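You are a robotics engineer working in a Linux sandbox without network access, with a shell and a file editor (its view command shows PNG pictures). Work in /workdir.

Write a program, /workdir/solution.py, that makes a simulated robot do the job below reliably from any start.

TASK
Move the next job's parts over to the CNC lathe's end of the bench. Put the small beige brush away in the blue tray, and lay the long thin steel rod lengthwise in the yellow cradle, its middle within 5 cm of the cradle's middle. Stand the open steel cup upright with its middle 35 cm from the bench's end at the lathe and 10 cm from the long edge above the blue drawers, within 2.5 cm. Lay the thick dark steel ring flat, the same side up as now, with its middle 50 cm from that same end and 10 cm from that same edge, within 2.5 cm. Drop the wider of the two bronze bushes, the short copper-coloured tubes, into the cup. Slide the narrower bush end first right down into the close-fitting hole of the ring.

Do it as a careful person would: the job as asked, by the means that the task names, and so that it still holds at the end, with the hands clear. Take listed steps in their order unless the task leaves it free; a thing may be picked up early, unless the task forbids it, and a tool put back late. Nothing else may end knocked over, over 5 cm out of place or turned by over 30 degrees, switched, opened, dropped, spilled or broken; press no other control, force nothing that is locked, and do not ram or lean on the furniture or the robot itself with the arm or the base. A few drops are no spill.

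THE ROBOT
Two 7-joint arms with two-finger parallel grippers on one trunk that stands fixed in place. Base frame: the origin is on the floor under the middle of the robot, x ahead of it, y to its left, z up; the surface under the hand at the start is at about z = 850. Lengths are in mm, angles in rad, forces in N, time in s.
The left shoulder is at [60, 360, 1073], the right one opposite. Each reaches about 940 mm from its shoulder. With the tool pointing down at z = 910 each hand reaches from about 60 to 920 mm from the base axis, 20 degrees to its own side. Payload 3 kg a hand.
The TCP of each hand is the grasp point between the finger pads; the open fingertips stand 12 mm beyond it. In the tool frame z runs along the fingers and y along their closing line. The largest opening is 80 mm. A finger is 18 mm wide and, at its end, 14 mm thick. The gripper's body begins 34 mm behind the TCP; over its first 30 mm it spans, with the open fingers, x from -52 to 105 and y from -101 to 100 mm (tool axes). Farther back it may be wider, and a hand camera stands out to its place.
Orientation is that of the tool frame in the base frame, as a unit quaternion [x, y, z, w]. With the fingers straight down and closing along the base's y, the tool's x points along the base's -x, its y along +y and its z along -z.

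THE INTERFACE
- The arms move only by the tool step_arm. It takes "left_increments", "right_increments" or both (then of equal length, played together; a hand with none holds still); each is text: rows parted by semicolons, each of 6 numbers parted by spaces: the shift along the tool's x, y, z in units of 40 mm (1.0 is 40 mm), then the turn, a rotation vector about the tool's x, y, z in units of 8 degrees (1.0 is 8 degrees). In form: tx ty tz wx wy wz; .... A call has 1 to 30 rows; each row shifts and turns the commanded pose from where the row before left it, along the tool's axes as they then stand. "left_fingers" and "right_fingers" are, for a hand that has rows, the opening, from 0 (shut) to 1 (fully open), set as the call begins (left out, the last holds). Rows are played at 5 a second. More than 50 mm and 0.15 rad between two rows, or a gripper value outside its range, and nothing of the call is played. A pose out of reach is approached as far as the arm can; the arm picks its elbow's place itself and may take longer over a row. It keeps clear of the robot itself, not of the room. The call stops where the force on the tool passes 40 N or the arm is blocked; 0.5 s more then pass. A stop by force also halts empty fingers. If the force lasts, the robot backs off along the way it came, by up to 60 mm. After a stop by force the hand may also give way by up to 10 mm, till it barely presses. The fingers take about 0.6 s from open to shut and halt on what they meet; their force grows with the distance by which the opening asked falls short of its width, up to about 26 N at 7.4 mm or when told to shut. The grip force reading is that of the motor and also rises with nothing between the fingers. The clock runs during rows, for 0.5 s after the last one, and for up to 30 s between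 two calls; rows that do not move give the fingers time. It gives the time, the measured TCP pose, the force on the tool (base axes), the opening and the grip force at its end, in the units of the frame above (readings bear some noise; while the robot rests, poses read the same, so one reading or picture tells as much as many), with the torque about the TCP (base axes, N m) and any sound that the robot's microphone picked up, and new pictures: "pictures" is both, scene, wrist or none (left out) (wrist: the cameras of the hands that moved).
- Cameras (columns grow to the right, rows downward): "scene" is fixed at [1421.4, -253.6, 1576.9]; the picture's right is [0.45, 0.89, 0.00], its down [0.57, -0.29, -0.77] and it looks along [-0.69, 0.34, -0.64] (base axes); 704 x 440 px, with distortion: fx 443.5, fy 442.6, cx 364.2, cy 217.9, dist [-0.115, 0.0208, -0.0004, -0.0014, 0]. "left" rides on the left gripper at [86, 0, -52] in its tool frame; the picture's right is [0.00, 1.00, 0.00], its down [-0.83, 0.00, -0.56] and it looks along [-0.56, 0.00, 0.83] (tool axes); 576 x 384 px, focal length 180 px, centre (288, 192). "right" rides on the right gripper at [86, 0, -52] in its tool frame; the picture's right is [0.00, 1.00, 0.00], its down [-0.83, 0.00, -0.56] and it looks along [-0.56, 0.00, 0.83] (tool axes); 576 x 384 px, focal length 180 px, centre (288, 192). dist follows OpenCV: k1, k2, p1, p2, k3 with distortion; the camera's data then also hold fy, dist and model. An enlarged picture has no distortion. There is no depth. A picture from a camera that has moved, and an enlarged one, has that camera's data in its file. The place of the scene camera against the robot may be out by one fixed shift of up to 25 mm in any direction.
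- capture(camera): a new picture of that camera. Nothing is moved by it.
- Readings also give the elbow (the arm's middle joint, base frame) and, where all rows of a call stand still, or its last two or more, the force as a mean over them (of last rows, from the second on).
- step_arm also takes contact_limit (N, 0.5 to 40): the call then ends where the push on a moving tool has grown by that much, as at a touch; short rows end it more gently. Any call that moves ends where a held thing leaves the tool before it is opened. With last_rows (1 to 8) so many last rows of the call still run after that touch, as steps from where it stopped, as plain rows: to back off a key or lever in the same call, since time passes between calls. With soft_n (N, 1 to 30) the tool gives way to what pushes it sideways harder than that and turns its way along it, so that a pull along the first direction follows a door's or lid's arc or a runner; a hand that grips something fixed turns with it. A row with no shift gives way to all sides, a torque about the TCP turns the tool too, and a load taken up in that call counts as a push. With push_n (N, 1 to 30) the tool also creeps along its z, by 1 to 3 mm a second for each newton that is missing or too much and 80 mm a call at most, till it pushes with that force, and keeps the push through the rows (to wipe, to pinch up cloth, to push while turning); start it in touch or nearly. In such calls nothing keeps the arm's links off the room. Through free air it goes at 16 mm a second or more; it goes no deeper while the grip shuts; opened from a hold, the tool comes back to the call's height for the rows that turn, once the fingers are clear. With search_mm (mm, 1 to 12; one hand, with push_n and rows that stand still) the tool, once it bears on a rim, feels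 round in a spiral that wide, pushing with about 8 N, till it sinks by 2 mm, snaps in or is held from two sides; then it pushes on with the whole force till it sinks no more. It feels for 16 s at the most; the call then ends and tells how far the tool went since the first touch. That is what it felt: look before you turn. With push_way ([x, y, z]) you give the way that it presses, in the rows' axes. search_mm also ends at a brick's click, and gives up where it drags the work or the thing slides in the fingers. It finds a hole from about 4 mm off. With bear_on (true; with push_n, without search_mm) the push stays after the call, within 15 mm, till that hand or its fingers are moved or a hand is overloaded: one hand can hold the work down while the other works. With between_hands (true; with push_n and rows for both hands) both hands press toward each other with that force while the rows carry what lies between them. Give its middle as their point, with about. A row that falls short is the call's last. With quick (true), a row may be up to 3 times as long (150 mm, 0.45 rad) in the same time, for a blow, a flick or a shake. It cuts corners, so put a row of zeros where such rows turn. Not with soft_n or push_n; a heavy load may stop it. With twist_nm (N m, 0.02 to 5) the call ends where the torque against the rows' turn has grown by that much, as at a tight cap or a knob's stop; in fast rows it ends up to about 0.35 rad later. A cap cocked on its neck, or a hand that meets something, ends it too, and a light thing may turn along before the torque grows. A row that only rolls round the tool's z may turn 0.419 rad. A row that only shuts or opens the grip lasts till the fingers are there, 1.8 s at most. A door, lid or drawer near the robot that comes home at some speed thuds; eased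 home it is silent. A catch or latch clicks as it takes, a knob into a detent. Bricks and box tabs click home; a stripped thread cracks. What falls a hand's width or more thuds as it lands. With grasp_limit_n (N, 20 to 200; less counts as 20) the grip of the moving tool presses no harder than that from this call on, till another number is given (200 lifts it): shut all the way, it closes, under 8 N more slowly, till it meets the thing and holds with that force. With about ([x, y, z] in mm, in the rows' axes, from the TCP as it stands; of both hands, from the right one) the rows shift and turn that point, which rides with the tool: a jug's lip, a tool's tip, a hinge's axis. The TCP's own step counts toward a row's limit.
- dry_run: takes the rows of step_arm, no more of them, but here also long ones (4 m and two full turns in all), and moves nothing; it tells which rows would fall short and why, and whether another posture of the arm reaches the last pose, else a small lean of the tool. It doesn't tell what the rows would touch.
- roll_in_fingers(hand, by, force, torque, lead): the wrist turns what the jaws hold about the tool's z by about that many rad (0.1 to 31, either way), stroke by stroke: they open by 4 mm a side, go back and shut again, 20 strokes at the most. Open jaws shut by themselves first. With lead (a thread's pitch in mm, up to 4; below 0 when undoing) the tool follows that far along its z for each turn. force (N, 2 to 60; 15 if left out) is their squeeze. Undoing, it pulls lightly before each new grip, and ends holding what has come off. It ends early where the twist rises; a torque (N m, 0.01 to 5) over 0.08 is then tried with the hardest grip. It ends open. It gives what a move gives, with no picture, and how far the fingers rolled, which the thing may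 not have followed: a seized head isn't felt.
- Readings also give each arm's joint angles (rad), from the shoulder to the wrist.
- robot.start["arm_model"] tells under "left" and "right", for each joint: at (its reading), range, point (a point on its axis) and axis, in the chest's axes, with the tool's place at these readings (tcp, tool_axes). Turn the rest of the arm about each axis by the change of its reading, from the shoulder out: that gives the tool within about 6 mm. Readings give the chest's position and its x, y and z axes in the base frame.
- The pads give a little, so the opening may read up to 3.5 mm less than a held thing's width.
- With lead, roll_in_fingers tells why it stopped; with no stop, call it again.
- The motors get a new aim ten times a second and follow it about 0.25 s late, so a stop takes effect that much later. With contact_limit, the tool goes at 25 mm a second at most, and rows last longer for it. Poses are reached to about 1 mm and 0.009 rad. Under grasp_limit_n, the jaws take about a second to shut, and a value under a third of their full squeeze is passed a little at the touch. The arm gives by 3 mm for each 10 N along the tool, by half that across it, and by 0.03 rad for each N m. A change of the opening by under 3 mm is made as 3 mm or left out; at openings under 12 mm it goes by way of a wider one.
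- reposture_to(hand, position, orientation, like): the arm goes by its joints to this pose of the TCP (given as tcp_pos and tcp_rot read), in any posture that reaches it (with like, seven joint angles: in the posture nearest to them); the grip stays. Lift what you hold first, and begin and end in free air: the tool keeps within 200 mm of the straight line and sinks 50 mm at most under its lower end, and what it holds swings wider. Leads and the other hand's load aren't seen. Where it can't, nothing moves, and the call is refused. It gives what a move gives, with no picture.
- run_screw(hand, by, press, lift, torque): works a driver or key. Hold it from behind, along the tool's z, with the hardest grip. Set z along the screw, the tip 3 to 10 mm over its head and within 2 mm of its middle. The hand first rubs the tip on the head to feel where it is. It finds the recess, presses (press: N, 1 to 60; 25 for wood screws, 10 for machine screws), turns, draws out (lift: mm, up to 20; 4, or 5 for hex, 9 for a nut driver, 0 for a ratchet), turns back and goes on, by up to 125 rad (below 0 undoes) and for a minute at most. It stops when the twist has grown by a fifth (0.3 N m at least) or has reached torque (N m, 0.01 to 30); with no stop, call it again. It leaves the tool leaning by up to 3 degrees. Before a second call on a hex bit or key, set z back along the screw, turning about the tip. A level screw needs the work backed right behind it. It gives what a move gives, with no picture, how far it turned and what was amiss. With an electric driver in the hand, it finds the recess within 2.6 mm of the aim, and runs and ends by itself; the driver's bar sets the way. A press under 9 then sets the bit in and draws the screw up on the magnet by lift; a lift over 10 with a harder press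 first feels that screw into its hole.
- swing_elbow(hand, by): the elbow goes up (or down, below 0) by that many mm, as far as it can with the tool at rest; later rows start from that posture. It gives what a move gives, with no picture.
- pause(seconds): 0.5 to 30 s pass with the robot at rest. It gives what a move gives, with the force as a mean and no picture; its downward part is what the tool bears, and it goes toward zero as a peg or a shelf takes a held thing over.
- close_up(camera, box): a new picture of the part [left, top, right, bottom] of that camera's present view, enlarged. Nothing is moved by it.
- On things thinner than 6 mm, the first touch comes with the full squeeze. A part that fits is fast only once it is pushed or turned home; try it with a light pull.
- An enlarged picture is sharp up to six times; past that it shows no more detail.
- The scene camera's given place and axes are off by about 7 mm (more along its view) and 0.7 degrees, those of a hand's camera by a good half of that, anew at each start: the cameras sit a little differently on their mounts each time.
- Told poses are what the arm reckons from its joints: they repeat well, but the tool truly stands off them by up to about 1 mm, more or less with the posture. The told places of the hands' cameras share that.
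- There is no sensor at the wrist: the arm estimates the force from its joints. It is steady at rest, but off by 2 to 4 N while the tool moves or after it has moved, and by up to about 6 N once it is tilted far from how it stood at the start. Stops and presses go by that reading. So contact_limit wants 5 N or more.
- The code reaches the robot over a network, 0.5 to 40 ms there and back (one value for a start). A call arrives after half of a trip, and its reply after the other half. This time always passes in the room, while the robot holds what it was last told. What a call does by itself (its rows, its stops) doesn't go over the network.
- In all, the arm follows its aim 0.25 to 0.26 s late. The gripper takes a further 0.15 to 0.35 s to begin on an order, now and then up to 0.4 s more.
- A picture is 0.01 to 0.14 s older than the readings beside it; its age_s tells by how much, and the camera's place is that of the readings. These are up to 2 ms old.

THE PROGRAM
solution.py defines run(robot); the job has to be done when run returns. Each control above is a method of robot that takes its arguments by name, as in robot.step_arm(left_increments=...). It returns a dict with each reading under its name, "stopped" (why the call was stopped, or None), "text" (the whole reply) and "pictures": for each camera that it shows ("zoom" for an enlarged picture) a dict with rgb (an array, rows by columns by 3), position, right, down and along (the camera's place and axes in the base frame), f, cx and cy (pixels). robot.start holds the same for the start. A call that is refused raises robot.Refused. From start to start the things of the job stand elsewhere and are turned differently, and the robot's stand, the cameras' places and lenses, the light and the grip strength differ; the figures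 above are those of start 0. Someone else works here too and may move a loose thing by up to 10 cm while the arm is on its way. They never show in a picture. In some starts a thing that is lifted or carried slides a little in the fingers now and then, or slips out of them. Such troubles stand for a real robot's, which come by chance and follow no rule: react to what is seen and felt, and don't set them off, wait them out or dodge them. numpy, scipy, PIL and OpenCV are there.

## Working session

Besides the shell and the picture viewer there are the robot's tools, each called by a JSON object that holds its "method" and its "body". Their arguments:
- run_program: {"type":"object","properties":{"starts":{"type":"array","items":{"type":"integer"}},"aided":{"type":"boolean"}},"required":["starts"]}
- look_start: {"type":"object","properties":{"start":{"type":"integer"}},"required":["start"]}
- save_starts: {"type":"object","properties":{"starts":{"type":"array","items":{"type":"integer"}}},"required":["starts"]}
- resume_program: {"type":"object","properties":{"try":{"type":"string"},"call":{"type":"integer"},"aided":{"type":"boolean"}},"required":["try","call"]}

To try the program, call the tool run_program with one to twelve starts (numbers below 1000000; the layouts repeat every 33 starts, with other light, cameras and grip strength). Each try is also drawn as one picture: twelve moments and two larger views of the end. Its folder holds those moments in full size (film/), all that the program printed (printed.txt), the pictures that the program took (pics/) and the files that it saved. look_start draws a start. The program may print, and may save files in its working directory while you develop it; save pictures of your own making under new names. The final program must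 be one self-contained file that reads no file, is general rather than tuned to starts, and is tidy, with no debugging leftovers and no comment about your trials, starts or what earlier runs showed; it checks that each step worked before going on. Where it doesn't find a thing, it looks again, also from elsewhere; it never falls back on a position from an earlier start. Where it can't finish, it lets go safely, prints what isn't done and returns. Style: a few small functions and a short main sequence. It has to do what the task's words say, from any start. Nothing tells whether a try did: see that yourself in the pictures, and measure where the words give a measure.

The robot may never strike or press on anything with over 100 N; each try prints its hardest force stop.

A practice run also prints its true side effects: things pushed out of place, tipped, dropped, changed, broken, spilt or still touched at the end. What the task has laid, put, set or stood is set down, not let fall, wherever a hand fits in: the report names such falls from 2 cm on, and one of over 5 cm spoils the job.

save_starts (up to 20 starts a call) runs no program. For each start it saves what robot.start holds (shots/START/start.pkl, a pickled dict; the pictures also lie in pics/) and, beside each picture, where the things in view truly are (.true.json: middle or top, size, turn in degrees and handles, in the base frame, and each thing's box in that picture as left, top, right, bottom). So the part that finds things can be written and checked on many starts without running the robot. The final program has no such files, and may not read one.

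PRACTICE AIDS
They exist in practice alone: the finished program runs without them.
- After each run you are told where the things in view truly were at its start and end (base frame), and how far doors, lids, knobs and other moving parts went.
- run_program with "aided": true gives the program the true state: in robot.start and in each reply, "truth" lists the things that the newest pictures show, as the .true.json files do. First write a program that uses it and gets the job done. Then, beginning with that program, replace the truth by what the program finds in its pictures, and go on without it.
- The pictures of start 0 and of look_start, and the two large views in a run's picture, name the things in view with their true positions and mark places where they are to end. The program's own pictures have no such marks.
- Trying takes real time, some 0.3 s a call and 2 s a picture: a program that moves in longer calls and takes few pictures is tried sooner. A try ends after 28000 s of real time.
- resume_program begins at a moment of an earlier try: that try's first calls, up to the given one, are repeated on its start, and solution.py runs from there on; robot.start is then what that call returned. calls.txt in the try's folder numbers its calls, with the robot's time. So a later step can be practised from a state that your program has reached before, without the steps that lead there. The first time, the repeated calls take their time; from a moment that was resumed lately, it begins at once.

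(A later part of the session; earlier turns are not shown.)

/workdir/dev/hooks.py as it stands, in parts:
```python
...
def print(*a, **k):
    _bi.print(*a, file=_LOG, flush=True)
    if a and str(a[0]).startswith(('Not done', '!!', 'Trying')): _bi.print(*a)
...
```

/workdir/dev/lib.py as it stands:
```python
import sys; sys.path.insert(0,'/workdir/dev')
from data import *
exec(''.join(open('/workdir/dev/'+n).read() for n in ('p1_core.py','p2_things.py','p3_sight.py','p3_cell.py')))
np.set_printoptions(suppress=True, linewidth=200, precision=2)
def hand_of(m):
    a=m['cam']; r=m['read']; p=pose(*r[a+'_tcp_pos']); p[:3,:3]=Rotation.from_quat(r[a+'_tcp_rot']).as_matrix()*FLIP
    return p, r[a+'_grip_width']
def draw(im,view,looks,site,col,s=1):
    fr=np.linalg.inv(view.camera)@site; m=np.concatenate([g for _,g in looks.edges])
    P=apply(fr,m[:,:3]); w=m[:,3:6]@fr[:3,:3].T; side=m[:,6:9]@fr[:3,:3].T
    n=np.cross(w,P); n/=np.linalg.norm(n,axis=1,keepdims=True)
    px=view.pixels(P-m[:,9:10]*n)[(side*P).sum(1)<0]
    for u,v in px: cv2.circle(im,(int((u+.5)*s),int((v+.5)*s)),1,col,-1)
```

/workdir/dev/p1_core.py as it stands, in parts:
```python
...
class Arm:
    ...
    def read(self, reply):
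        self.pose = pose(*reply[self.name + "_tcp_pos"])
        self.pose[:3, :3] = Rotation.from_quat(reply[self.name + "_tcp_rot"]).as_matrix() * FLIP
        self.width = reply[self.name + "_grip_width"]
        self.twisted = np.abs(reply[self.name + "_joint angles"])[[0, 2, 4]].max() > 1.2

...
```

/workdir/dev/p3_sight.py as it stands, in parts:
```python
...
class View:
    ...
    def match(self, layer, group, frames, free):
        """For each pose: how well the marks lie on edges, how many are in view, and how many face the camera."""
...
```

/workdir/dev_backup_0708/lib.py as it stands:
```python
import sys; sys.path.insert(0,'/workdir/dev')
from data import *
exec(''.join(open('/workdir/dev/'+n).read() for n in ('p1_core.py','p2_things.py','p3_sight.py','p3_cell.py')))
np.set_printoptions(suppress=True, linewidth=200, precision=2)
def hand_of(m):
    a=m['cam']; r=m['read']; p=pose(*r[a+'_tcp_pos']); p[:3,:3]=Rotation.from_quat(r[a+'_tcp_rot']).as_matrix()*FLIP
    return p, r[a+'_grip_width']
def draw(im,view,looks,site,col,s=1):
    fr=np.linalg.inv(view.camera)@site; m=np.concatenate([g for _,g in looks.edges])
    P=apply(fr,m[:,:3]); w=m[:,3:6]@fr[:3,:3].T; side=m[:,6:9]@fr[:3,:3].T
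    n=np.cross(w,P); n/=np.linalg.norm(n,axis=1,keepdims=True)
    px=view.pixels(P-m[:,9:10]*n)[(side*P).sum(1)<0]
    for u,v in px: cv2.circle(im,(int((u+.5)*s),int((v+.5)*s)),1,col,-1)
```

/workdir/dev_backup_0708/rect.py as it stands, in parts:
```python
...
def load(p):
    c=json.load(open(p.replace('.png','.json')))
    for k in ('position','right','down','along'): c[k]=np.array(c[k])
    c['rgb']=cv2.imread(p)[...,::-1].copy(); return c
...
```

{"method": "run_program", "body": {"starts": [112,113,114,115,116,117,118,141], "aided": true}}

```text
start 112: the program ran to its end; ended at 1099 s after 539 calls; force stops 0; side effects: swarf brush tipped; picture: runs/023_start112/film.png
truly, at the start (base frame, mm): small hand brush middle [790.0, -250.0, 877.0], turned 0.0 degrees; bush tray top [899.0, 81.0, 854.0], turned 9.0 degrees; long drift middle [634.0, 449.0, 858.0], turned 70.0 degrees; yellow cradle seat top [790.0, -250.0, 877.0], turned -90.0 degrees; steel housing middle [572.0, 27.0, 880.0], turned 5.0 degrees; bench front strip top [645.0, 50.0, 850.0], turned -90.0 degrees; ring gauge middle [562.0, -92.0, 862.0], turned 17.0 degrees; large bronze bush middle [679.0, -2.0, 867.0], turned 134.0 degrees; small bronze bush middle [543.0, 97.0, 867.0], turned 89.0 degrees; ring gauge bore top [562.0, -92.0, 850.0], turned 17.0 degrees; yellow cradle middle [790.0, -250.0, 881.0], turned -90.0 degrees; work light switch middle [610.0, -657.0, 1208.0], turned to 30.0 degrees (shut -30.0, open 30.0); right bench drawer middle [697.0, -267.0, 734.0], slid to 0.0 (shut 0.0, open 400.0); turret index button middle [600.0, -662.0, 1078.0], slid to -0.0 (shut 0.0, open 4.0); chuck button middle [700.0, -662.0, 1078.0], slid to -0.0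 (shut 0.0, open 4.0)
truly, at the end (base frame, mm): small hand brush middle [869.0, 86.0, 871.0], turned 169.0 degrees; bush tray top [899.0, 82.0, 854.0], turned 9.0 degrees; long drift middle [790.0, -243.0, 868.0], turned 90.0 degrees; yellow cradle seat top [790.0, -250.0, 877.0], turned -90.0 degrees; steel housing middle [621.0, -299.0, 880.0], turned -69.0 degrees; bench front strip top [645.0, 50.0, 850.0], turned -90.0 degrees; ring gauge middle [617.0, -152.0, 862.0], turned 19.0 degrees; large bronze bush middle [638.0, -240.0, 869.0], turned -14.0 degrees; small bronze bush middle [617.0, -152.0, 867.0], turned 73.0 degrees; ring gauge bore top [617.0, -152.0, 850.0], turned 19.0 degrees; lathe emergency stop middle [440.0, -645.0, 1205.0], slid to 0.0 (shut 0.0, open 7.0); lube button middle [400.0, -662.0, 1078.0], slid to -0.0 (shut 0.0, open 4.0); spindle jog button middle [500.0, -662.0, 1078.0], slid to -0.0 (shut 0.0, open 4.0); turret index button middle [600.0, -662.0, 1078.0], slid to -0.0 (shut 0.0, open 4.0); work light switch middle [610.0, -657.0, 1208.0], turned to 30.0 degrees (shut -30.0, open 30.0); main switch middle [440.0, -659.0, 1408.0], turned to 45.0 degrees (shut -45.0, open 45.0)
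truly, parts that move: work light switch turns from -30 (shut) to 30 (open) degrees: 30 at the start, 30 to 30 on the way, 30 at the end; right bench drawer slides from 0 (shut) to 400 (open) mm: 0 at the start, 0 to 0 on the way, 0 at the end; turret index button slides from 0 (shut) to 4 (open) mm: -0 at the start, -0 to -0 on the way, -0 at the end; chuck button slides from 0 (shut) to 4 (open) mm: -0 at the start, -0 to -0 on the way, -0 at the end; lathe emergency stop slides from 0 (shut) to 7 (open) mm: 0 at the start, 0 to 0 on the way, 0 at the end; lube button slides from 0 (shut) to 4 (open) mm: -0 at the start, -0 to -0 on the way, -0 at the end; spindle jog button slides from 0 (shut) to 4 (open) mm: -0 at the start, -0 to -0 on the way, -0 at the end; main switch turns from -45 (shut) to 45 (open) degrees: 45 at the start, 45 to 45 on the way, 45 at the end
!! drop brush 40 [892.2 120.5 905.   -0.1   0.    0. ]
Trying again, as the brush was lost on the way.
!! drop wide bush 35 [ 647.5 -275.   935.     0.    -0.    -0. ]
Trying again, as the wide bush was lost on the way.
!! drop narrow bush 21 [ 622.8 -127.9  900.    -0.8    0.    -0. ]
Trying again, as the narrow bush was lost on the way.
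Not done: the brush was not found
Not done: the wide bush was not found

start 113: the program ran to its end; ended at 1089 s after 520 calls; force stops 0; side effects: none; picture: runs/023_start113/film.png
truly, at the start (base frame, mm): small hand brush middle [790.0, -250.0, 877.0], turned 0.0 degrees; bush tray top [902.0, 271.0, 854.0], turned 54.0 degrees; long drift middle [579.0, 362.0, 858.0], turned 124.0 degrees; yellow cradle seat top [790.0, -250.0, 877.0], turned -90.0 degrees; steel housing middle [703.0, 153.0, 880.0], turned 176.0 degrees; bench front strip top [645.0, 50.0, 850.0], turned -90.0 degrees; ring gauge middle [624.0, -182.0, 862.0], turned -164.0 degrees; large bronze bush middle [688.0, -29.0, 867.0], turned 157.0 degrees; small bronze bush middle [567.0, 70.0, 867.0], turned -62.0 degrees; ring gauge bore top [624.0, -182.0, 850.0], turned -164.0 degrees; yellow cradle middle [790.0, -250.0, 881.0], turned -90.0 degrees; blue bush tray middle [902.0, 271.0, 865.0], turned 54.0 degrees
truly, at the end (base frame, mm): small hand brush middle [891.0, 184.0, 897.0], turned 15.0 degrees; bush tray top [902.0, 271.0, 854.0], turned 54.0 degrees; long drift middle [789.0, -241.0, 868.0], turned 90.0 degrees; yellow cradle seat top [790.0, -250.0, 877.0], turned -90.0 degrees; steel housing middle [620.0, -302.0, 880.0], turned 59.0 degrees; bench front strip top [645.0, 50.0, 850.0], turned -90.0 degrees; ring gauge middle [614.0, -154.0, 862.0], turned -180.0 degrees; large bronze bush middle [641.0, -291.0, 927.0], turned -174.0 degrees; small bronze bush middle [614.0, -154.0, 867.0], turned -75.0 degrees; ring gauge bore top [614.0, -154.0, 850.0], turned -180.0 degrees; lathe emergency stop middle [440.0, -645.0, 1205.0],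 slid to 0.0 (shut 0.0, open 7.0); lube button middle [400.0, -662.0, 1078.0], slid to -0.0 (shut 0.0, open 4.0); spindle jog button middle [500.0, -662.0, 1078.0], slid to -0.0 (shut 0.0, open 4.0); turret index button middle [600.0, -662.0, 1078.0], slid to -0.0 (shut 0.0, open 4.0); work light switch middle [610.0, -657.0, 1208.0], turned to 30.0 degrees (shut -30.0, open 30.0)
truly, parts that move: lathe emergency stop slides from 0 (shut) to 7 (open) mm: 0 at the start, 0 to 0 on the way, 0 at the end; lube button slides from 0 (shut) to 4 (open) mm: -0 at the start, -0 to -0 on the way, -0 at the end; spindle jog button slides from 0 (shut) to 4 (open) mm: -0 at the start, -0 to -0 on the way, -0 at the end; turret index button slides from 0 (shut) to 4 (open) mm: -0 at the start, -0 to -0 on the way, -0 at the end; work light switch turns from -30 (shut) to 30 (open) degrees: 30 at the start, 30 to 30 on the way, 30 at the end; kitchen scale tare button slides from 0 (shut) to 2 (open) mm: -0 at the start, -0 to -0 on the way, -0 at the end; left bench drawer slides from 0 (shut) to 400 (open) mm: 0 at the start, 0 to 0 on the way, 0 at the end; right bench drawer slides from 0 (shut) to 400 (open) mm: 0 at the start, 0 to 0 on the way, 0 at the end
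!! drop brush 89 [889.2 185.3 905.    0.3  -0.    0. ]
Trying again, as the brush was lost on the way.
Trying again, as the cup was lost on the way.
!! drop wide bush 25 [ 640.9 -292.1  935.    -0.    -0.    -0. ]
Trying again, as the wide bush was lost on the way.
!! drop narrow bush 10 [ 622.6 -142.7  900.    -0.8   -0.     0. ]
Trying again, as the narrow bush was lost on the way.
Not done: the brush does not get to its place
Not done: the wide bush was not found

start 114: the program ran to its end; ended at 602 s after 279 calls; force stops 0; side effects: swarf brush was dropped, not set down; small hand brush was let fall 5 cm into its place; picture: runs/023_start114/film.png
truly, at the start (base frame, mm): small hand brush middle [790.0, -250.0, 877.0], turned 0.0 degrees; bush tray top [871.0, 149.0, 854.0], turned 161.0 degrees; long drift middle [705.0, 221.0, 858.0], turned -90.0 degrees; yellow cradle seat top [790.0, -250.0, 877.0], turned -90.0 degrees; steel housing middle [631.0, -105.0, 880.0], turned -7.0 degrees; bench front strip top [645.0, 50.0, 850.0], turned -90.0 degrees; ring gauge middle [749.0, -14.0, 862.0], turned -87.0 degrees; large bronze bush middle [603.0, 142.0, 867.0], turned 6.0 degrees; small bronze bush middle [568.0, 213.0, 867.0], turned -122.0 degrees; ring gauge bore top [749.0, -14.0, 850.0], turned -87.0 degrees; yellow cradle middle [790.0, -250.0, 881.0], turned -90.0 degrees; right bench drawer middle [697.0, -267.0, 734.0], slid to 0.0 (shut 0.0, open 400.0); blue bush tray middle [871.0, 149.0, 865.0], turned 161.0 degrees
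truly, at the end (base frame, mm): small hand brush middle [801.0, 74.0, 867.0], turned 160.0 degrees; bush tray top [871.0, 149.0, 854.0], turned 161.0 degrees; long drift middle [788.0, -254.0, 868.0], turned -90.0 degrees; yellow cradle seat top [790.0, -250.0, 877.0], turned -90.0 degrees; steel housing middle [622.0, -298.0, 880.0], turned -37.0 degrees; bench front strip top [645.0, 50.0, 850.0], turned -90.0 degrees; ring gauge middle [616.0, -152.0, 862.0], turned -102.0 degrees; large bronze bush middle [620.0, -298.0, 875.0], turned -72.0 degrees; small bronze bush middle [616.0, -152.0, 867.0], turned -153.0 degrees; ring gauge bore top [616.0, -152.0, 850.0], turned -102.0 degrees; lathe emergency stop middle [440.0, -645.0, 1205.0], slid to 0.0 (shut 0.0, open 7.0); lube button middle [400.0, -662.0, 1078.0], slid to -0.0 (shut 0.0, open 4.0); spindle jog button middle [500.0, -662.0, 1078.0], slid to -0.0 (shut 0.0, open 4.0); turret index button middle [600.0, -662.0, 1078.0], slid to -0.0 (shut 0.0, open 4.0); work light switch middle [610.0, -657.0, 1208.0], turned to 30.0 degrees (shut -30.0, open 30.0)
truly, parts that move: right bench drawer slides from 0 (shut) to 400 (open) mm: 0 at the start, 0 to 0 on the way, 0 at the end; lathe emergency stop slides from 0 (shut) to 7 (open) mm: 0 at the start, 0 to 0 on the way, 0 at the end; lube button slides from 0 (shut) to 4 (open) mm: -0 at the start, -0 to -0 on the way, -0 at the end; spindle jog button slides from 0 (shut) to 4 (open) mm: -0 at the start, -0 to -0 on the way, -0 at the end; turret index button slides from 0 (shut) to 4 (open) mm: -0 at the start, -0 to -0 on the way, -0 at the end; work light switch turns from -30 (shut) to 30 (open) degrees: 30 at the start, 30 to 30 on the way, 30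 at the end; kitchen scale tare button slides from 0 (shut) to 2 (open) mm: -0 at the start, -0 to -0 on the way, -0 at the end; left bench drawer slides from 0 (shut) to 400 (open) mm: 0 at the start, 0 to 0 on the way, 0 at the end
!! drop brush 97 [806.1  78.3 905.   -0.3  -0.    0. ]
Trying again, as the brush was lost on the way.
Trying again, as the rod was lost on the way.
Trying again, as the rod was lost on the way.
!! drop wide bush 47 [ 654.8 -266.   935.     0.1   -0.     0. ]
Trying again, as the wide bush was lost on the way.
!! drop narrow bush 26 [ 627.1 -124.8  900.    -0.8   -0.     0. ]
Trying again, as the narrow bush was lost on the way.
Not done: no hand can bring the brush to its place

start 115: the program ran to its end; ended at 995 s after 469 calls; force stops 0; side effects: small hand brush was let fall 5 cm into its place; picture: runs/023_start115/film.png
truly, at the start (base frame, mm): small hand brush middle [790.0, -250.0, 877.0], turned 0.0 degrees; bush tray top [956.0, 160.0, 854.0], turned -133.0 degrees; long drift middle [557.0, 296.0, 858.0], turned 70.0 degrees; yellow cradle seat top [790.0, -250.0, 877.0], turned -90.0 degrees; steel housing middle [576.0, -65.0, 880.0], turned -129.0 degrees; bench front strip top [645.0, 50.0, 850.0], turned -90.0 degrees; ring gauge middle [745.0, 95.0, 862.0], turned 35.0 degrees; large bronze bush middle [757.0, 274.0, 867.0], turned -42.0 degrees; small bronze bush middle [646.0, 270.0, 867.0], turned 132.0 degrees; ring gauge bore top [745.0, 95.0, 850.0], turned 35.0 degrees; yellow cradle middle [790.0, -250.0, 881.0], turned -90.0 degrees; work light switch middle [610.0, -657.0, 1208.0], turned to 30.0 degrees (shut -30.0, open 30.0); turret index button middle [600.0, -662.0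, 1078.0], slid to -0.0 (shut 0.0, open 4.0); chuck button middle [700.0, -662.0, 1078.0], slid to -0.0 (shut 0.0, open 4.0); right bench drawer middle [697.0, -267.0, 734.0], slid to 0.0 (shut 0.0, open 400.0); speed dial middle [750.0, -657.0, 1208.0], turned to 0.0 degrees (shut -50.0, open 50.0)
truly, at the end (base frame, mm): small hand brush middle [928.0, 139.0, 871.0], turned 180.0 degrees; bush tray top [956.0, 160.0, 854.0], turned -133.0 degrees; long drift middle [788.0, -243.0, 868.0], turned 90.0 degrees; yellow cradle seat top [790.0, -250.0, 877.0], turned -90.0 degrees; steel housing middle [621.0, -298.0, 880.0], turned -163.0 degrees; bench front strip top [645.0, 50.0, 850.0], turned -90.0 degrees; ring gauge middle [612.0, -155.0, 862.0], turned 38.0 degrees; large bronze bush middle [676.0, -285.0, 869.0], turned -88.0 degrees; small bronze bush middle [612.0, -155.0, 867.0], turned 63.0 degrees; ring gauge bore top [612.0, -155.0, 850.0], turned 38.0 degrees; lathe emergency stop middle [440.0, -645.0, 1205.0], slid to 0.0 (shut 0.0, open 7.0); lube button middle [400.0, -662.0, 1078.0], slid to -0.0 (shut 0.0, open 4.0); spindle jog button middle [500.0, -662.0, 1078.0], slid to -0.0 (shut 0.0, open 4.0); turret index button middle [600.0, -662.0, 1078.0], slid to -0.0 (shut 0.0, open 4.0); work light switch middle [610.0, -657.0, 1208.0], turned to 30.0 degrees (shut -30.0, open 30.0)
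truly, parts that move: work light switch turns from -30 (shut) to 30 (open) degrees: 30 at the start, 30 to 30 on the way, 30 at the end; turret index button slides from 0 (shut) to 4 (open) mm: -0 at the start, -0 to -0 on the way, -0 at the end; chuck button slides from 0 (shut) to 4 (open) mm: -0 at the start, -0 to -0 on the way, -0 at the end; right bench drawer slides from 0 (shut) to 400 (open) mm: 0 at the start, 0 to 0 on the way, 0 at the end; speed dial turns from -50 (shut) to 50 (open) degrees: 0 at the start, 0 to 0 on the way, 0 at the end; lathe emergency stop slides from 0 (shut) to 7 (open) mm: 0 at the start, 0 to 0 on the way, 0 at the end; lube button slides from 0 (shut) to 4 (open) mm: -0 at the start, -0 to -0 on the way, -0 at the end; spindle jog button slides from 0 (shut) to 4 (open) mm: -0 at the start, -0 to -0 on the way, -0 at the end
Trying again, as the brush was lost on the way.
!! drop brush 53 [935.  126.3 905.   -0.1   0.    0. ]
Trying again, as the brush was lost on the way.
Trying again, as the cup was lost on the way.
Trying again, as the ring was lost on the way.
!! drop wide bush 34 [ 648.9 -279.7  935.     0.     0.     0. ]
Trying again, as the wide bush was lost on the way.
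!! drop narrow bush 13 [ 622.2 -132.7  900.    -0.8   -0.     0. ]
Trying again, as the narrow bush was lost on the way.
Trying again, as the narrow bush does not go in.
Not done: the wide bush was not found

start 116: the program ran to its end; ended at 887 s after 417 calls; force stops 0; side effects: swarf brush tipped; picture: runs/023_start116/film.png
truly, at the start (base frame, mm): small hand brush middle [790.0, -200.0, 877.0], turned 0.0 degrees; bush tray top [872.0, 276.0, 854.0], turned -129.0 degrees; long drift middle [579.0, 423.0, 858.0], turned 126.0 degrees; yellow cradle seat top [790.0, -200.0, 877.0], turned -90.0 degrees; steel housing middle [564.0, 16.0, 880.0], turned 133.0 degrees; bench front strip top [645.0, 100.0, 850.0], turned -90.0 degrees; ring gauge middle [754.0, 43.0, 862.0], turned 65.0 degrees; large bronze bush middle [721.0, 139.0, 867.0], turned -99.0 degrees; small bronze bush middle [645.0, 176.0, 867.0], turned 150.0 degrees; ring gauge bore top [754.0, 43.0, 850.0], turned 65.0 degrees; yellow cradle middle [790.0, -200.0, 881.0], turned -90.0 degrees; work light switch middle [610.0, -607.0, 1208.0], turned to 30.0 degrees (shut -30.0, open 30.0); blue bush tray middle [872.0, 276.0, 865.0], turned -129.0 degrees; turret index button middle [600.0, -612.0, 1078.0], slid to -0.0 (shut 0.0, open 4.0); chuck button middle [700.0, -612.0, 1078.0], slid to -0.0 (shut 0.0, open 4.0); right bench drawer middle [697.0, -217.0, 734.0], slid to 0.0 (shut 0.0, open 400.0)
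truly, at the end (base frame, mm): small hand brush middle [878.0, 238.0, 871.0], turned -143.0 degrees; bush tray top [874.0, 273.0, 854.0], turned -127.0 degrees; long drift middle [791.0, -195.0, 868.0], turned 90.0 degrees; yellow cradle seat top [790.0, -200.0, 877.0], turned -90.0 degrees; steel housing middle [620.0, -252.0, 880.0], turned 119.0 degrees; bench front strip top [645.0, 100.0, 850.0], turned -90.0 degrees; ring gauge middle [613.0, -97.0, 862.0], turned 94.0 degrees; large bronze bush middle [626.0, -254.0, 875.0], turned -146.0 degrees; small bronze bush middle [613.0, -97.0, 867.0], turned -171.0 degrees; ring gauge bore top [613.0, -97.0, 850.0], turned 94.0 degrees; lube button middle [400.0, -612.0, 1078.0], slid to -0.0 (shut 0.0, open 4.0); lathe emergency stop middle [440.0, -595.0, 1205.0], slid to 0.0 (shut 0.0, open 7.0); spindle jog button middle [500.0, -612.0, 1078.0], slid to -0.0 (shut 0.0, open 4.0); turret index button middle [600.0, -612.0, 1078.0], slid to -0.0 (shut 0.0, open 4.0); work light switch middle [610.0, -607.0, 1208.0], turned to 30.0 degrees (shut -30.0, open 30.0); chuck button middle [700.0, -612.0, 1078.0], slid to -0.0 (shut 0.0, open 4.0)
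truly, parts that move: work light switch turns from -30 (shut) to 30 (open) degrees: 30 at the start, 30 to 30 on the way, 30 at the end; turret index button slides from 0 (shut) to 4 (open) mm: -0 at the start, -0 to -0 on the way, -0 at the end; chuck button slides from 0 (shut) to 4 (open) mm: -0 at the start, -0 to -0 on the way, -0 at the end; right bench drawer slides from 0 (shut) to 400 (open) mm: 0 at the start, 0 to 0 on the way, 0 at the end; lube button slides from 0 (shut) to 4 (open) mm: -0 at the start, -0 to -0 on the way, -0 at the end; left bench drawer slides from 0 (shut) to 400 (open) mm: 0 at the start, 0 to 0 on the way, 0 at the end; kitchen scale tare button slides from 0 (shut) to 2 (open) mm: -0 at the start, -0 to -0 on the way, -0 at the end; cycle stop button slides from 0 (shut) to 4 (open) mm: -0 at the start, -0 to -0 on the way, -0 at the end
!! drop brush 57 [827.6 302.9 905.    0.5  -0.    0. ]
Trying again, as the brush was lost on the way.
!! drop wide bush 10 [ 630.1 -247.5  935.    -0.5    0.    -0. ]
Trying again, as the wide bush was lost on the way.
!! drop narrow bush 24 [625.4 -80.6 900.   -0.8   0.   -0. ]
Trying again, as the narrow bush was lost on the way.
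Trying again, as the narrow bush does not go in.
Not done: the brush was not found

start 117: the program ran to its end; ended at 1482 s after 733 calls; force stops 0; side effects: swarf brush tipped; small hand brush was let fall 3 cm into its place; picture: runs/023_start117/film.png
truly, at the start (base frame, mm): small hand brush middle [840.0, -200.0, 877.0], turned 0.0 degrees; bush tray top [916.0, 279.0, 854.0], turned 99.0 degrees; long drift middle [733.0, 261.0, 858.0], turned 88.0 degrees; yellow cradle seat top [840.0, -200.0, 877.0], turned -90.0 degrees; steel housing middle [632.0, -58.0, 880.0], turned 160.0 degrees; bench front strip top [695.0, 100.0, 850.0], turned -90.0 degrees; ring gauge middle [794.0, 4.0, 862.0], turned 179.0 degrees; large bronze bush middle [658.0, 276.0, 867.0], turned -104.0 degrees; small bronze bush middle [613.0, 352.0, 867.0], turned 162.0 degrees; ring gauge bore top [794.0, 4.0, 850.0], turned 179.0 degrees; yellow cradle middle [840.0, -200.0, 881.0], turned -90.0 degrees; lathe emergency stop middle [490.0, -595.0, 1205.0], slid to 0.0 (shut 0.0, open 7.0); work light switch middle [660.0, -607.0, 1208.0], turned to 30.0 degrees (shut -30.0, open 30.0); spindle jog button middle [550.0, -612.0, 1078.0], slid to -0.0 (shut 0.0, open 4.0)
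truly, at the end (base frame, mm): small hand brush middle [926.0, 124.0, 867.0], turned 3.0 degrees; bush tray top [916.0, 279.0, 854.0], turned 99.0 degrees; long drift middle [841.0, -189.0, 868.0], turned 90.0 degrees; yellow cradle seat top [840.0, -200.0, 877.0], turned -90.0 degrees; steel housing middle [658.0, -247.0, 880.0], turned 145.0 degrees; bench front strip top [695.0, 100.0, 850.0], turned -90.0 degrees; ring gauge middle [658.0, -97.0, 862.0], turned -151.0 degrees; large bronze bush middle [729.0, -207.0, 869.0], turned -57.0 degrees; small bronze bush middle [652.0, -11.0, 865.0], turned -172.0 degrees; ring gauge bore top [658.0, -97.0, 850.0], turned -151.0 degrees; lube button middle [450.0, -612.0, 1078.0], slid to -0.0 (shut 0.0, open 4.0); lathe emergency stop middle [490.0, -595.0, 1205.0], slid to 0.0 (shut 0.0, open 7.0); spindle jog button middle [550.0, -612.0, 1078.0], slid to -0.0 (shut 0.0, open 4.0); turret index button middle [650.0, -612.0, 1078.0], slid to -0.0 (shut 0.0, open 4.0); work light switch middle [660.0, -607.0, 1208.0], turned to 30.0 degrees (shut -30.0, open 30.0)
truly, parts that move: lathe emergency stop slides from 0 (shut) to 7 (open) mm: 0 at the start, 0 to 0 on the way, 0 at the end; work light switch turns from -30 (shut) to 30 (open) degrees: 30 at the start, 30 to 30 on the way, 30 at the end; spindle jog button slides from 0 (shut) to 4 (open) mm: -0 at the start, -0 to -0 on the way, -0 at the end; lube button slides from 0 (shut) to 4 (open) mm: -0 at the start, -0 to -0 on the way, -0 at the end; turret index button slides from 0 (shut) to 4 (open) mm: -0 at the start, -0 to -0 on the way, -0 at the end; left bench drawer slides from 0 (shut) to 400 (open) mm: 0 at the start, 0 to 0 on the way, 0 at the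 end; kitchen scale tare button slides from 0 (shut) to 2 (open) mm: -0 at the start, -0 to -0 on the way, -0 at the end; right bench drawer slides from 0 (shut) to 400 (open) mm: 0 at the start, 0 to 0 on the way, 0 at the end
!! drop brush 98 [925.9 184.1 905.1   0.    0.   -0. ]
Trying again, as the brush was lost on the way.
!! drop wide bush 46 [ 698.3 -226.   935.     0.3   -0.    -0. ]
Trying again, as the wide bush was lost on the way.
!! drop narrow bush 40 [653.4 -55.6 900.   -0.5  -0.   -0. ]
Trying again, as the narrow bush was lost on the way.
Not done: the brush was not found
Not done: the wide bush was not found
Not done: the narrow bush was not found

start 118: the program ran to its end; ended at 850 s after 405 calls; force stops 0; side effects: none; picture: runs/023_start118/film.png
truly, at the start (base frame, mm): small hand brush middle [840.0, -200.0, 877.0], turned 0.0 degrees; bush tray top [925.0, 263.0, 854.0], turned 164.0 degrees; long drift middle [763.0, 480.0, 858.0], turned 17.0 degrees; yellow cradle seat top [840.0, -200.0, 877.0], turned -90.0 degrees; steel housing middle [652.0, 76.0, 880.0], turned -128.0 degrees; bench front strip top [695.0, 100.0, 850.0], turned -90.0 degrees; ring gauge middle [639.0, -64.0, 862.0], turned -62.0 degrees; large bronze bush middle [694.0, 170.0, 867.0], turned -152.0 degrees; small bronze bush middle [608.0, 327.0, 867.0], turned 77.0 degrees; ring gauge bore top [639.0, -64.0, 850.0], turned -62.0 degrees; yellow cradle middle [840.0, -200.0, 881.0], turned -90.0 degrees
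truly, at the end (base frame, mm): small hand brush middle [910.0, 268.0, 871.0], turned 176.0 degrees; bush tray top [925.0, 263.0, 854.0], turned 164.0 degrees; long drift middle [840.0, -192.0, 868.0], turned 90.0 degrees; yellow cradle seat top [837.0, -200.0, 877.0], turned -90.0 degrees; steel housing middle [664.0, -253.0, 880.0], turned -128.0 degrees; bench front strip top [695.0, 100.0, 850.0], turned -90.0 degrees; ring gauge middle [668.0, -109.0, 862.0], turned -60.0 degrees; large bronze bush middle [688.0, -196.0, 869.0], turned 171.0 degrees; small bronze bush middle [668.0, -109.0, 867.0], turned 43.0 degrees; ring gauge bore top [668.0, -109.0, 850.0], turned -60.0 degrees; lube button middle [450.0, -612.0, 1078.0], slid to -0.0 (shut 0.0, open 4.0); lathe emergency stop middle [490.0, -595.0, 1205.0], slid to 0.0 (shut 0.0, open 7.0); spindle jog button middle [550.0, -612.0, 1078.0], slid to -0.0 (shut 0.0, open 4.0); turret index button middle [650.0, -612.0, 1078.0], slid to -0.0 (shut 0.0, open 4.0); work light switch middle [660.0, -607.0, 1208.0], turned to 30.0 degrees (shut -30.0, open 30.0)
truly, parts that move: lube button slides from 0 (shut) to 4 (open) mm: -0 at the start, -0 to -0 on the way, -0 at the end; lathe emergency stop slides from 0 (shut) to 7 (open) mm: 0 at the start, 0 to 0 on the way, 0 at the end; spindle jog button slides from 0 (shut) to 4 (open) mm: -0 at the start, -0 to -0 on the way, -0 at the end; turret index button slides from 0 (shut) to 4 (open) mm: -0 at the start, -0 to -0 on the way, -0 at the end; work light switch turns from -30 (shut) to 30 (open) degrees: 30 at the start, 30 to 30 on the way, 30 at the end; kitchen scale tare button slides from 0 (shut) to 2 (open) mm: -0 at the start, -0 to -0 on the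 way, -0 at the end; left bench drawer slides from 0 (shut) to 400 (open) mm: 0 at the start, 0 to 0 on the way, 0 at the end; right bench drawer slides from 0 (shut) to 400 (open) mm: 0 at the start, 0 to 0 on the way, 0 at the end
!! drop brush 103 [900.3 168.  898.   -0.3   0.    0. ]
Trying again, as the brush was lost on the way.
!! drop wide bush 30 [ 679.8 -226.2  935.     0.8   -0.    -0. ]
Trying again, as the wide bush was lost on the way.
!! drop narrow bush 31 [668.8 -70.1 900.   -0.5   0.   -0. ]
Trying again, as the narrow bush was lost on the way.
Not done: the wide bush was not found

start 141: the program ran to its end; ended at 608 s after 274 calls; force stops 0; side effects: swarf brush tipped; swarf brush was dropped, not set down; small hand brush was let fall 6 cm into its place; picture: runs/023_start141/film.png
truly, at the start (base frame, mm): small hand brush middle [790.0, -200.0, 877.0], turned 0.0 degrees; bush tray top [957.0, 199.0, 854.0], turned -106.0 degrees; long drift middle [592.0, 391.0, 858.0], turned 119.0 degrees; yellow cradle seat top [790.0, -200.0, 877.0], turned -90.0 degrees; steel housing middle [565.0, -93.0, 880.0], turned 168.0 degrees; bench front strip top [645.0, 100.0, 850.0], turned -90.0 degrees; ring gauge middle [684.0, 49.0, 862.0], turned -163.0 degrees; large bronze bush middle [699.0, 214.0, 867.0], turned 97.0 degrees; small bronze bush middle [603.0, 188.0, 867.0], turned 50.0 degrees; ring gauge bore top [684.0, 49.0, 850.0], turned -163.0 degrees; yellow cradle middle [790.0, -200.0, 881.0], turned -90.0 degrees
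truly, at the end (base frame, mm): small hand brush middle [923.0, 47.0, 867.0], turned 16.0 degrees; bush tray top [957.0, 199.0, 854.0], turned -106.0 degrees; long drift middle [790.0, -191.0, 868.0], turned 90.0 degrees; yellow cradle seat top [790.0, -200.0, 877.0], turned -90.0 degrees; steel housing middle [619.0, -252.0, 880.0], turned 152.0 degrees; bench front strip top [645.0, 100.0, 850.0], turned -90.0 degrees; ring gauge middle [621.0, -106.0, 862.0], turned 169.0 degrees; large bronze bush middle [623.0, -250.0, 875.0], turned 109.0 degrees; small bronze bush middle [621.0, -106.0, 867.0], turned 22.0 degrees; ring gauge bore top [621.0, -106.0, 850.0], turned 169.0 degrees; lube button middle [400.0, -612.0, 1078.0], slid to -0.0 (shut 0.0, open 4.0); spindle jog button middle [500.0, -612.0, 1078.0], slid to -0.0 (shut 0.0, open 4.0); main switch middle [440.0, -609.0, 1408.0], turned to 45.0 degrees (shut -45.0, open 45.0)
truly, parts that move: main switch turns from -45 (shut) to 45 (open) degrees: 45 at the start, 45 to 45 on the way, 45 at the end; kitchen scale tare button slides from 0 (shut) to 2 (open) mm: -0 at the start, -0 to -0 on the way, -0 at the end; left bench drawer slides from 0 (shut) to 400 (open) mm: 0 at the start, 0 to 0 on the way, 0 at the end; right bench drawer slides from 0 (shut) to 400 (open) mm: 0 at the start, 0 to 0 on the way, 0 at the end; mode dial turns from -30 (shut) to 30 (open) degrees: 30 at the start, 30 to 30 on the way, 30 at the end; lube button slides from 0 (shut) to 4 (open) mm: -0 at the start, -0 to -0 on the way, -0 at the end; spindle jog button slides from 0 (shut) to 4 (open) mm: -0 at the start, -0 to -0 on the way, -0 at the end
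!! drop brush 103 [933.1 105.1 905.   -0.2  -0.    0. ]
Trying again, as the brush was lost on the way.
!! drop wide bush 18 [ 630.8 -236.8  935.    -0.8    0.     0. ]
Trying again, as the wide bush was lost on the way.
!! drop narrow bush 23 [622.6 -78.4 900.   -0.8   0.    0. ]
Trying again, as the narrow bush was lost on the way.
Not done: no hand can bring the brush to its place
```

```bash
cd /workdir; cat dev/slips.py; python3 dev/slips.py runs/019_* runs/022_* | cut -c1-170; for s in 112 113 114 115 116 117 118 141; do echo == $s; grep -A3 -E "drop brush" runs/023_start$s/log.txt | grep look | cut -c1-150; grep END runs/023_start$s/log.txt | grep -o -E "'(brush|wide bush|narrow bush)': [^)]*" | tr '\n' ' '; echo; done
```

```text
import sys,re; sys.path.insert(0,'dev')
from lib import *
for d in sys.argv[1:]:
    M=pickle.load(open(d+'/meta.pkl','rb')); L=open(d+'/log.txt').read().split('\n')
    for i,l in enumerate(L):
        if 'left the tool' in l:
            n=int(re.search(r'\[(\d+)\]',l)[1]); stop=re.search(r'stop (\[.*?\])',l)[1]
            head=[x for x in L[:i] if re.match(r'\w[\w ]* (left|right) (direct|relay)',x)][-1]; name=re.match(r'(.*?) (left|right)',head)[1]
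            a=[m for m in M if m['n']<n][-1]['truth'][name]; b=[m for m in M if m['n']>n][0]['truth'][name]
            print(d[-10:],name,head.split('[')[1][:22],'stop',stop,'| from',a['centre'],a['yaw'],'to',b['centre'],b['yaw'],b.get('tilt'))
9_start100 rod 650.43 420.81 864.     stop [647.6, 405.9, 927.0] | from [634.0, 446.0, 957.0] 120.0 to [634.0, 442.0, 858.0] 120.0 0
19_start75 brush  785.69 -192.95  888.5 stop [590.1, 63.0, 903.4] | from [790.0, -200.0, 877.0] 0.0 to [595.0, 48.0, 867.0] 94.0 0
19_start75 rod 583.49  58.96 864.     stop [582.4, 59.4, 945.0] | from [569.0, 83.0, 858.0] 120.0 to [580.0, 90.0, 858.0] 122.0 60
19_start75 cup 564.74 -92.38 890.5    stop [564.6, -92.4, 930.9] | from [565.0, -93.0, 880.0] 168.0 to [564.0, -93.0, 880.0] 167.0 0
19_start75 narrow bush 651.79  19.96 880.     stop [651.3, 19.6, 904.8] | from [652.0, 20.0, 867.0] 42.0 to [652.0, 20.0, 867.0] 42.0 0
19_start75 narrow bush 651.79  19.96 880.     stop [651.5, 19.9, 905.9] | from [652.0, 20.0, 867.0] 42.0 to [652.0, 20.0, 867.0] 42.0 0
19_start75 narrow bush 651.48  19.67 880.     stop [621.3, 0.1, 904.6] | from [652.0, 20.0, 867.0] 42.0 to [639.0, 8.0, 867.0] 33.0 0
19_start75 narrow bush 652.05  20.42 880.     stop [651.6, 20.0, 904.6] | from [606.0, -55.0, 928.0] 0.0 to [651.0, 18.0, 867.0] 40.0 0
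19_start75 narrow bush 651.94  19.01 880.     stop [595.4, -22.9, 926.2] | from [653.0, 19.0, 867.0] 41.0 to [611.0, -5.0, 867.0] 12.0 0
19_start75 narrow bush 610.63  -4.8  880.     stop [597.6, -7.9, 909.3] | from [611.0, -5.0, 867.0] 12.0 to [609.0, -5.0, 867.0] 4.0 0
19_start75 narrow bush 650.47  20.27 880.     stop [650.0, 20.3, 904.9] | from [651.0, 20.0, 867.0] 20.0 to [650.0, 18.0, 867.0] 15.0 0
19_start76 rod 740.49 422.6  864.     stop [740.8, 422.3, 906.3] | from [714.0, 410.0, 858.0] -153.0 to [715.0, 409.0, 858.0] -153.0 0
19_start76 rod 742.34 421.68 864.     stop [742.3, 421.8, 937.0] | from [715.0, 409.0, 858.0] -153.0 to [716.0, 408.0, 858.0] -153.0 0
19_start76 ring 560.17  90.54 869.5    stop [560.3, 90.9, 928.4] | from [583.0, 78.0, 862.0] 98.0 to [569.0, 82.0, 862.0] 97.0 0
19_start76 wide bush 634.61 153.62 880.5    stop [635.1, 44.8, 905.9] | from [635.0, 156.0, 867.0] 5.0 to [638.0, 73.0, 867.0] -25.0 0
19_start76 narrow bush 579.22 149.45 880.     stop [618.2, -38.6, 905.6] | from [579.0, 151.0, 867.0] 0.0 to [619.0, -10.0, 867.0] -26.0 0
19_start76 narrow bush 619.77 -10.62 880.     stop [619.5, -11.1, 904.9] | from [619.0, -10.0, 867.0] -26.0 to [619.0, -9.0, 867.0] -30.0 0
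19_start78 cup  608.81 -103.49  890.5 stop [609.9, -103.6, 931.1] | from [609.0, -104.0, 880.0] -171.0 to [609.0, -104.0, 880.0] -170.0 0
19_start99 brush  823.48 -144.41  888.4 stop [651.5, -73.3, 904.9] | from [840.0, -150.0, 877.0] 0.0 to [689.0, -83.0, 867.0] 5.0 0
19_start99 ring 736.72  68.22 869.5    stop [736.1, 66.8, 896.2] | from [750.0, 90.0, 862.0] -90.0 to [750.0, 89.0, 862.0] -89.0 0
2_start104 brush 598.29  53.11 878.25   stop [662.3, 103.4, 904.3] | from [611.0, 61.0, 867.0] 30.0 to [667.0, 99.0, 867.0] -5.0 0
2_start104 brush 653.26 100.71 878.25   stop [707.7, 108.2, 903.0] | from [667.0, 99.0, 867.0] -5.0 to [704.0, 99.0, 867.0] -31.0 0
2_start104 narrow bush 645.3  193.5  880.     stop [635.8, 183.1, 905.6] | from [645.0, 194.0, 867.0] 168.0 to [643.0, 192.0, 867.0] 164.0 0
2_start107 ring 760.    93.43 869.5    stop [610.0, -27.3, 895.0] | from [765.0, 119.0, 862.0] -108.0 to [640.0, 16.0, 862.0] -116.0 0
== 112
    [61] look l BRUS None [-16.1 -38.1   0.   -3. ] tilt 180
    [63] look l brus None [-16.1 -38.1   0.   -3. ] tilt 180
'brush': ([869.0, 86.0, 871.0], 169.0, 180 'wide bush': ([638.0, -240.0, 869.0], -14.0, 90 'narrow bush': ([617.0, -152.0, 867.0], 73.0, 0 
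== 113
    [55] look l BRUS None [ -1.2   1.7 -26.   -0. ]
    [57] look l brus 0.57 [ 31.2 -23.3 -30.   -0. ]
'brush': ([891.0, 184.0, 897.0], 15.0, 0 'wide bush': ([641.0, -291.0, 927.0], -174.0, 0 'narrow bush': ([614.0, -154.0, 867.0], -75.0, 0 
== 114
    [56] look l BRUS 0.79 [0.1 0.3 0.  3.1]
'brush': ([801.0, 74.0, 867.0], 160.0, 0 'wide bush': ([620.0, -298.0, 875.0], -72.0, 0 'narrow bush': ([616.0, -152.0, 867.0], -153.0, 0 
== 115
    [78] look l BRUS 0.71 [-0.4  1.   0.   3.1]
'brush': ([928.0, 139.0, 871.0], 180.0, 0 'wide bush': ([676.0, -285.0, 869.0], -88.0, 90 'narrow bush': ([612.0, -155.0, 867.0], 63.0, 0 
== 116
    [58] look l BRUS None [  0.9 -80.4   0.    3. ] tilt 180
    [60] look l brus None [  0.9 -80.4   0.    3. ] tilt 180
'brush': ([878.0, 238.0, 871.0], -143.0, 180 'wide bush': ([626.0, -254.0, 875.0], -146.0, 0 'narrow bush': ([613.0, -97.0, 867.0], -171.0, 0 
== 117
    [56] look l BRUS None [ 3.2 59.   0.  -0. ] tilt 180
    [58] look l brus None [ 3.2 59.   0.  -0. ] tilt 180
'brush': ([926.0, 124.0, 867.0], 3.0, 180 'wide bush': ([729.0, -207.0, 869.0], -57.0, 90 'narrow bush': ([652.0, -11.0, 865.0], -172.0, 90 
== 118
    [55] look l BRUS 0.74 [ 0.9 -0.9  0.  -3.1]
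'brush': ([910.0, 268.0, 871.0], 176.0, 0 'wide bush': ([688.0, -196.0, 869.0], 171.0, 90 'narrow bush': ([668.0, -109.0, 867.0], 43.0, 0 
== 141
    [56] look l BRUS None [25.4 53.1  0.  -0.5] tilt 180
    [58] look l brus None [25.4 53.1  0.  -0.5] tilt 180
'brush': ([923.0, 47.0, 867.0], 16.0, 180 'wide bush': ([623.0, -250.0, 875.0], 109.0, 0 'narrow bush': ([621.0, -106.0, 867.0], 22.0, 0 
```

```bash
cd /workdir; python3 - <<'EOF'
import glob,re,collections,numpy as np
D=collections.defaultdict(list)
for f in sorted(glob.glob('runs/01[5-9]_*/log.txt')+glob.glob('runs/02[23]_*/log.txt')):
    name=None
    for l in open(f):
        m=re.match(r'(\w[\w ]*) (left|right) (direct|relay)',l)
        if m: name=m[1]
        m=re.search(r'HELD \[(.*?)\] tilt (\S+)',l)
        if m: D[name].append((*map(float,m[1].split()),float(m[2]) if m[2]!='None' else 0,f[5:17]))
for k,v in D.items():
    a=np.array([x[:4] for x in v]); d=np.linalg.norm(a[:,:3],axis=1)
    print(k,len(v),'z pct',np.percentile(a[:,2],[0,2,10,50,100]).round(1),'worst',[(v[i][:3],v[i][3],v[i][4][4:]) for i in np.argsort(-d-(a[:,3] if k!='rod' else 0)/2)[:4]])
EOF
```

```text
rod 64 z pct [-3.3 -2.1 -1.3 -0.4  1.2] worst [((-4.2, -0.1, -0.6), 2.0, 'start75/'), ((-3.9, -0.3, -0.5), 1.0, 'start75/'), ((-3.7, 0.3, 0.9), 0.0, 'start108'), ((-1.6, 0.3, -3.3), 3.0, 'start99/')]
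cup 39 z pct [-29.4 -29.2  -1.1  -0.1   0.9] worst [((-6.1, 0.1, -29.4), 1.0, 'start80/'), ((-6.6, 0.4, -29.1), 0.0, 'start80/'), ((-3.3, 0.0, -1.1), 1.0, 'start79/'), ((-1.4, 0.5, -0.4), 1.0, 'start141')]
wide bush 39 z pct [-3.1 -2.1 -1.3  0.   1.1] worst [((-2.3, -0.7, -3.1), 0.0, 'start79/'), ((-1.9, -0.5, 0.3), 1.0, 'start104'), ((-1.5, -1.6, -0.5), 0.0, 'start107'), ((-1.0, 0.5, -1.8), 0.0, 'start75/')]
brush 63 z pct [-2.6 -2.5 -2.1 -0.4  5.9] worst [((-7.5, 0.3, 5.9), 0.0, 'start115'), ((-1.7, -0.2, -2.5), 5.0, 'start118'), ((-1.5, 0.2, -2.3), 4.0, 'start78/'), ((2.6, -0.3, -2.3), 0.0, 'start75/')]
ring 35 z pct [-1.8 -1.4 -1.  -0.2  0.9] worst [((0.4, 0.4, -1.8), 1.0, 'start78/'), ((-0.7, -1.9, -1.0), 0.0, 'start107'), ((0.2, -0.5, -1.2), 1.0, 'start83/'), ((-0.7, 0.5, -0.7), 1.0, 'start110')]
narrow bush 81 z pct [-3.9 -2.2 -0.6  0.1  1.1] worst [((-0.1, 0.1, -3.9), 0.0, 'start114'), ((-0.2, 0.1, -2.5), 2.0, 'start75/'), ((-0.1, 0.5, -2.0), 2.0, 'start75/'), ((-2.4, 0.1, 0.6), 1.0, 'start85/')]
```

```bash
cd /workdir; python3 - <<'EOF'
import glob,re,pickle,numpy as np
n=0
for d in sorted(glob.glob('runs/01[5-9]_*')+glob.glob('runs/022_*')):
    try: M=pickle.load(open(d+'/meta.pkl','rb')); L=open(d+'/log.txt').read().split('\n')
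    except Exception: continue
    if not M or not M[0]['truth']: continue
    n+=1
    # intervals in which a thing was handled
    cur=None; owner={}
    for l in L:
        m=re.match(r'(\w[\w ]*) (left|right) (direct|relay)',l)
        if m: cur=m[1]; k=0
        m=re.search(r'\[(\d+)\] look',l)
        if m and cur: k+=1; owner[int(m[1])]=(cur,k)
    last={}; moved=set(); out=[]
    for m in M:
        o=owner.get(m['n'],(None,0))
        if o[0] and o[1]>2: last.pop(o[0],None); moved.add(o[0]); 
        for name,t in m['truth'].items():
            if name not in m['seen'] or name=='strip': continue
            p=np.array(t.get('centre') or t['top'])
            if name in last and np.linalg.norm(p-last[name])>20: out.append('%s %d (%s%s)'%(name,np.linalg.norm(p-last[name]),'' if o[0]==name else 'during %s '%o[0], 'handled' if name in moved else 'fresh'))
            if not(o[0]==name and o[1]>2): last[name]=p
    if out: print(d[5:],out)
print(n)
EOF
```

```text
018_start78 ['rod 99 (during None handled)', 'rod 101 (during None handled)']
018_start79 ['rod 99 (during None fresh)', 'rod 99 (during None handled)']
018_start80 ['brush 60 (fresh)', 'rod 100 (during None fresh)', 'rod 100 (during None handled)', 'wide bush 40 (during cup fresh)', 'ring 181 (during cup fresh)']
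018_start81 ['rod 100 (during None fresh)', 'rod 100 (during None handled)']
018_start82 ['rod 99 (during None fresh)']
018_start83 ['brush 70 (fresh)', 'rod 100 (during None fresh)', 'rod 100 (during None handled)']
018_start84 ['rod 100 (during None fresh)', 'rod 100 (during None handled)']
018_start85 ['rod 99 (during None fresh)', 'rod 99 (during None handled)', 'cup 81 (fresh)']
019_start100 ['rod 97 (fresh)', 'rod 99 (during None handled)', 'rod 101 (during None handled)', 'rod 100 (during None handled)']
019_start73 ['rod 99 (during None fresh)']
019_start74 ['rod 100 (during None fresh)']
019_start75 ['rod 100 (during None fresh)', 'rod 100 (during None handled)']
019_start76 ['rod 99 (during None handled)', 'rod 100 (during None handled)']
019_start78 ['rod 101 (during None fresh)', 'rod 100 (during None handled)']
019_start80 ['rod 100 (during None fresh)', 'rod 100 (during None handled)']
019_start99 ['rod 99 (during None fresh)', 'rod 99 (during None handled)']
022_start101 ['rod 99 (during None fresh)', 'rod 99 (during None handled)']
022_start102 ['rod 99 (during None fresh)', 'rod 98 (during None handled)']
022_start103 ['rod 101 (during None fresh)', 'rod 101 (during None handled)']
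022_start104 ['rod 98 (during None fresh)', 'rod 99 (during None handled)', 'cup 69 (fresh)']
022_start105 ['rod 99 (during None fresh)', 'rod 101 (during None handled)', 'cup 81 (fresh)']
022_start106 ['rod 100 (during None fresh)', 'ring 95 (fresh)']
022_start107 ['rod 100 (during None fresh)']
022_start108 ['brush 62 (handled)', 'rod 100 (during None fresh)', 'rod 101 (during None handled)']
022_start109 ['rod 100 (during None fresh)', 'rod 99 (during None handled)']
022_start110 ['rod 100 (during None fresh)', 'rod 100 (during None handled)']
022_start111 ['rod 101 (during None fresh)', 'rod 99 (during None handled)']
022_start75 ['rod 101 (during None fresh)', 'rod 100 (during None handled)', 'cup 61 (fresh)']
28
```

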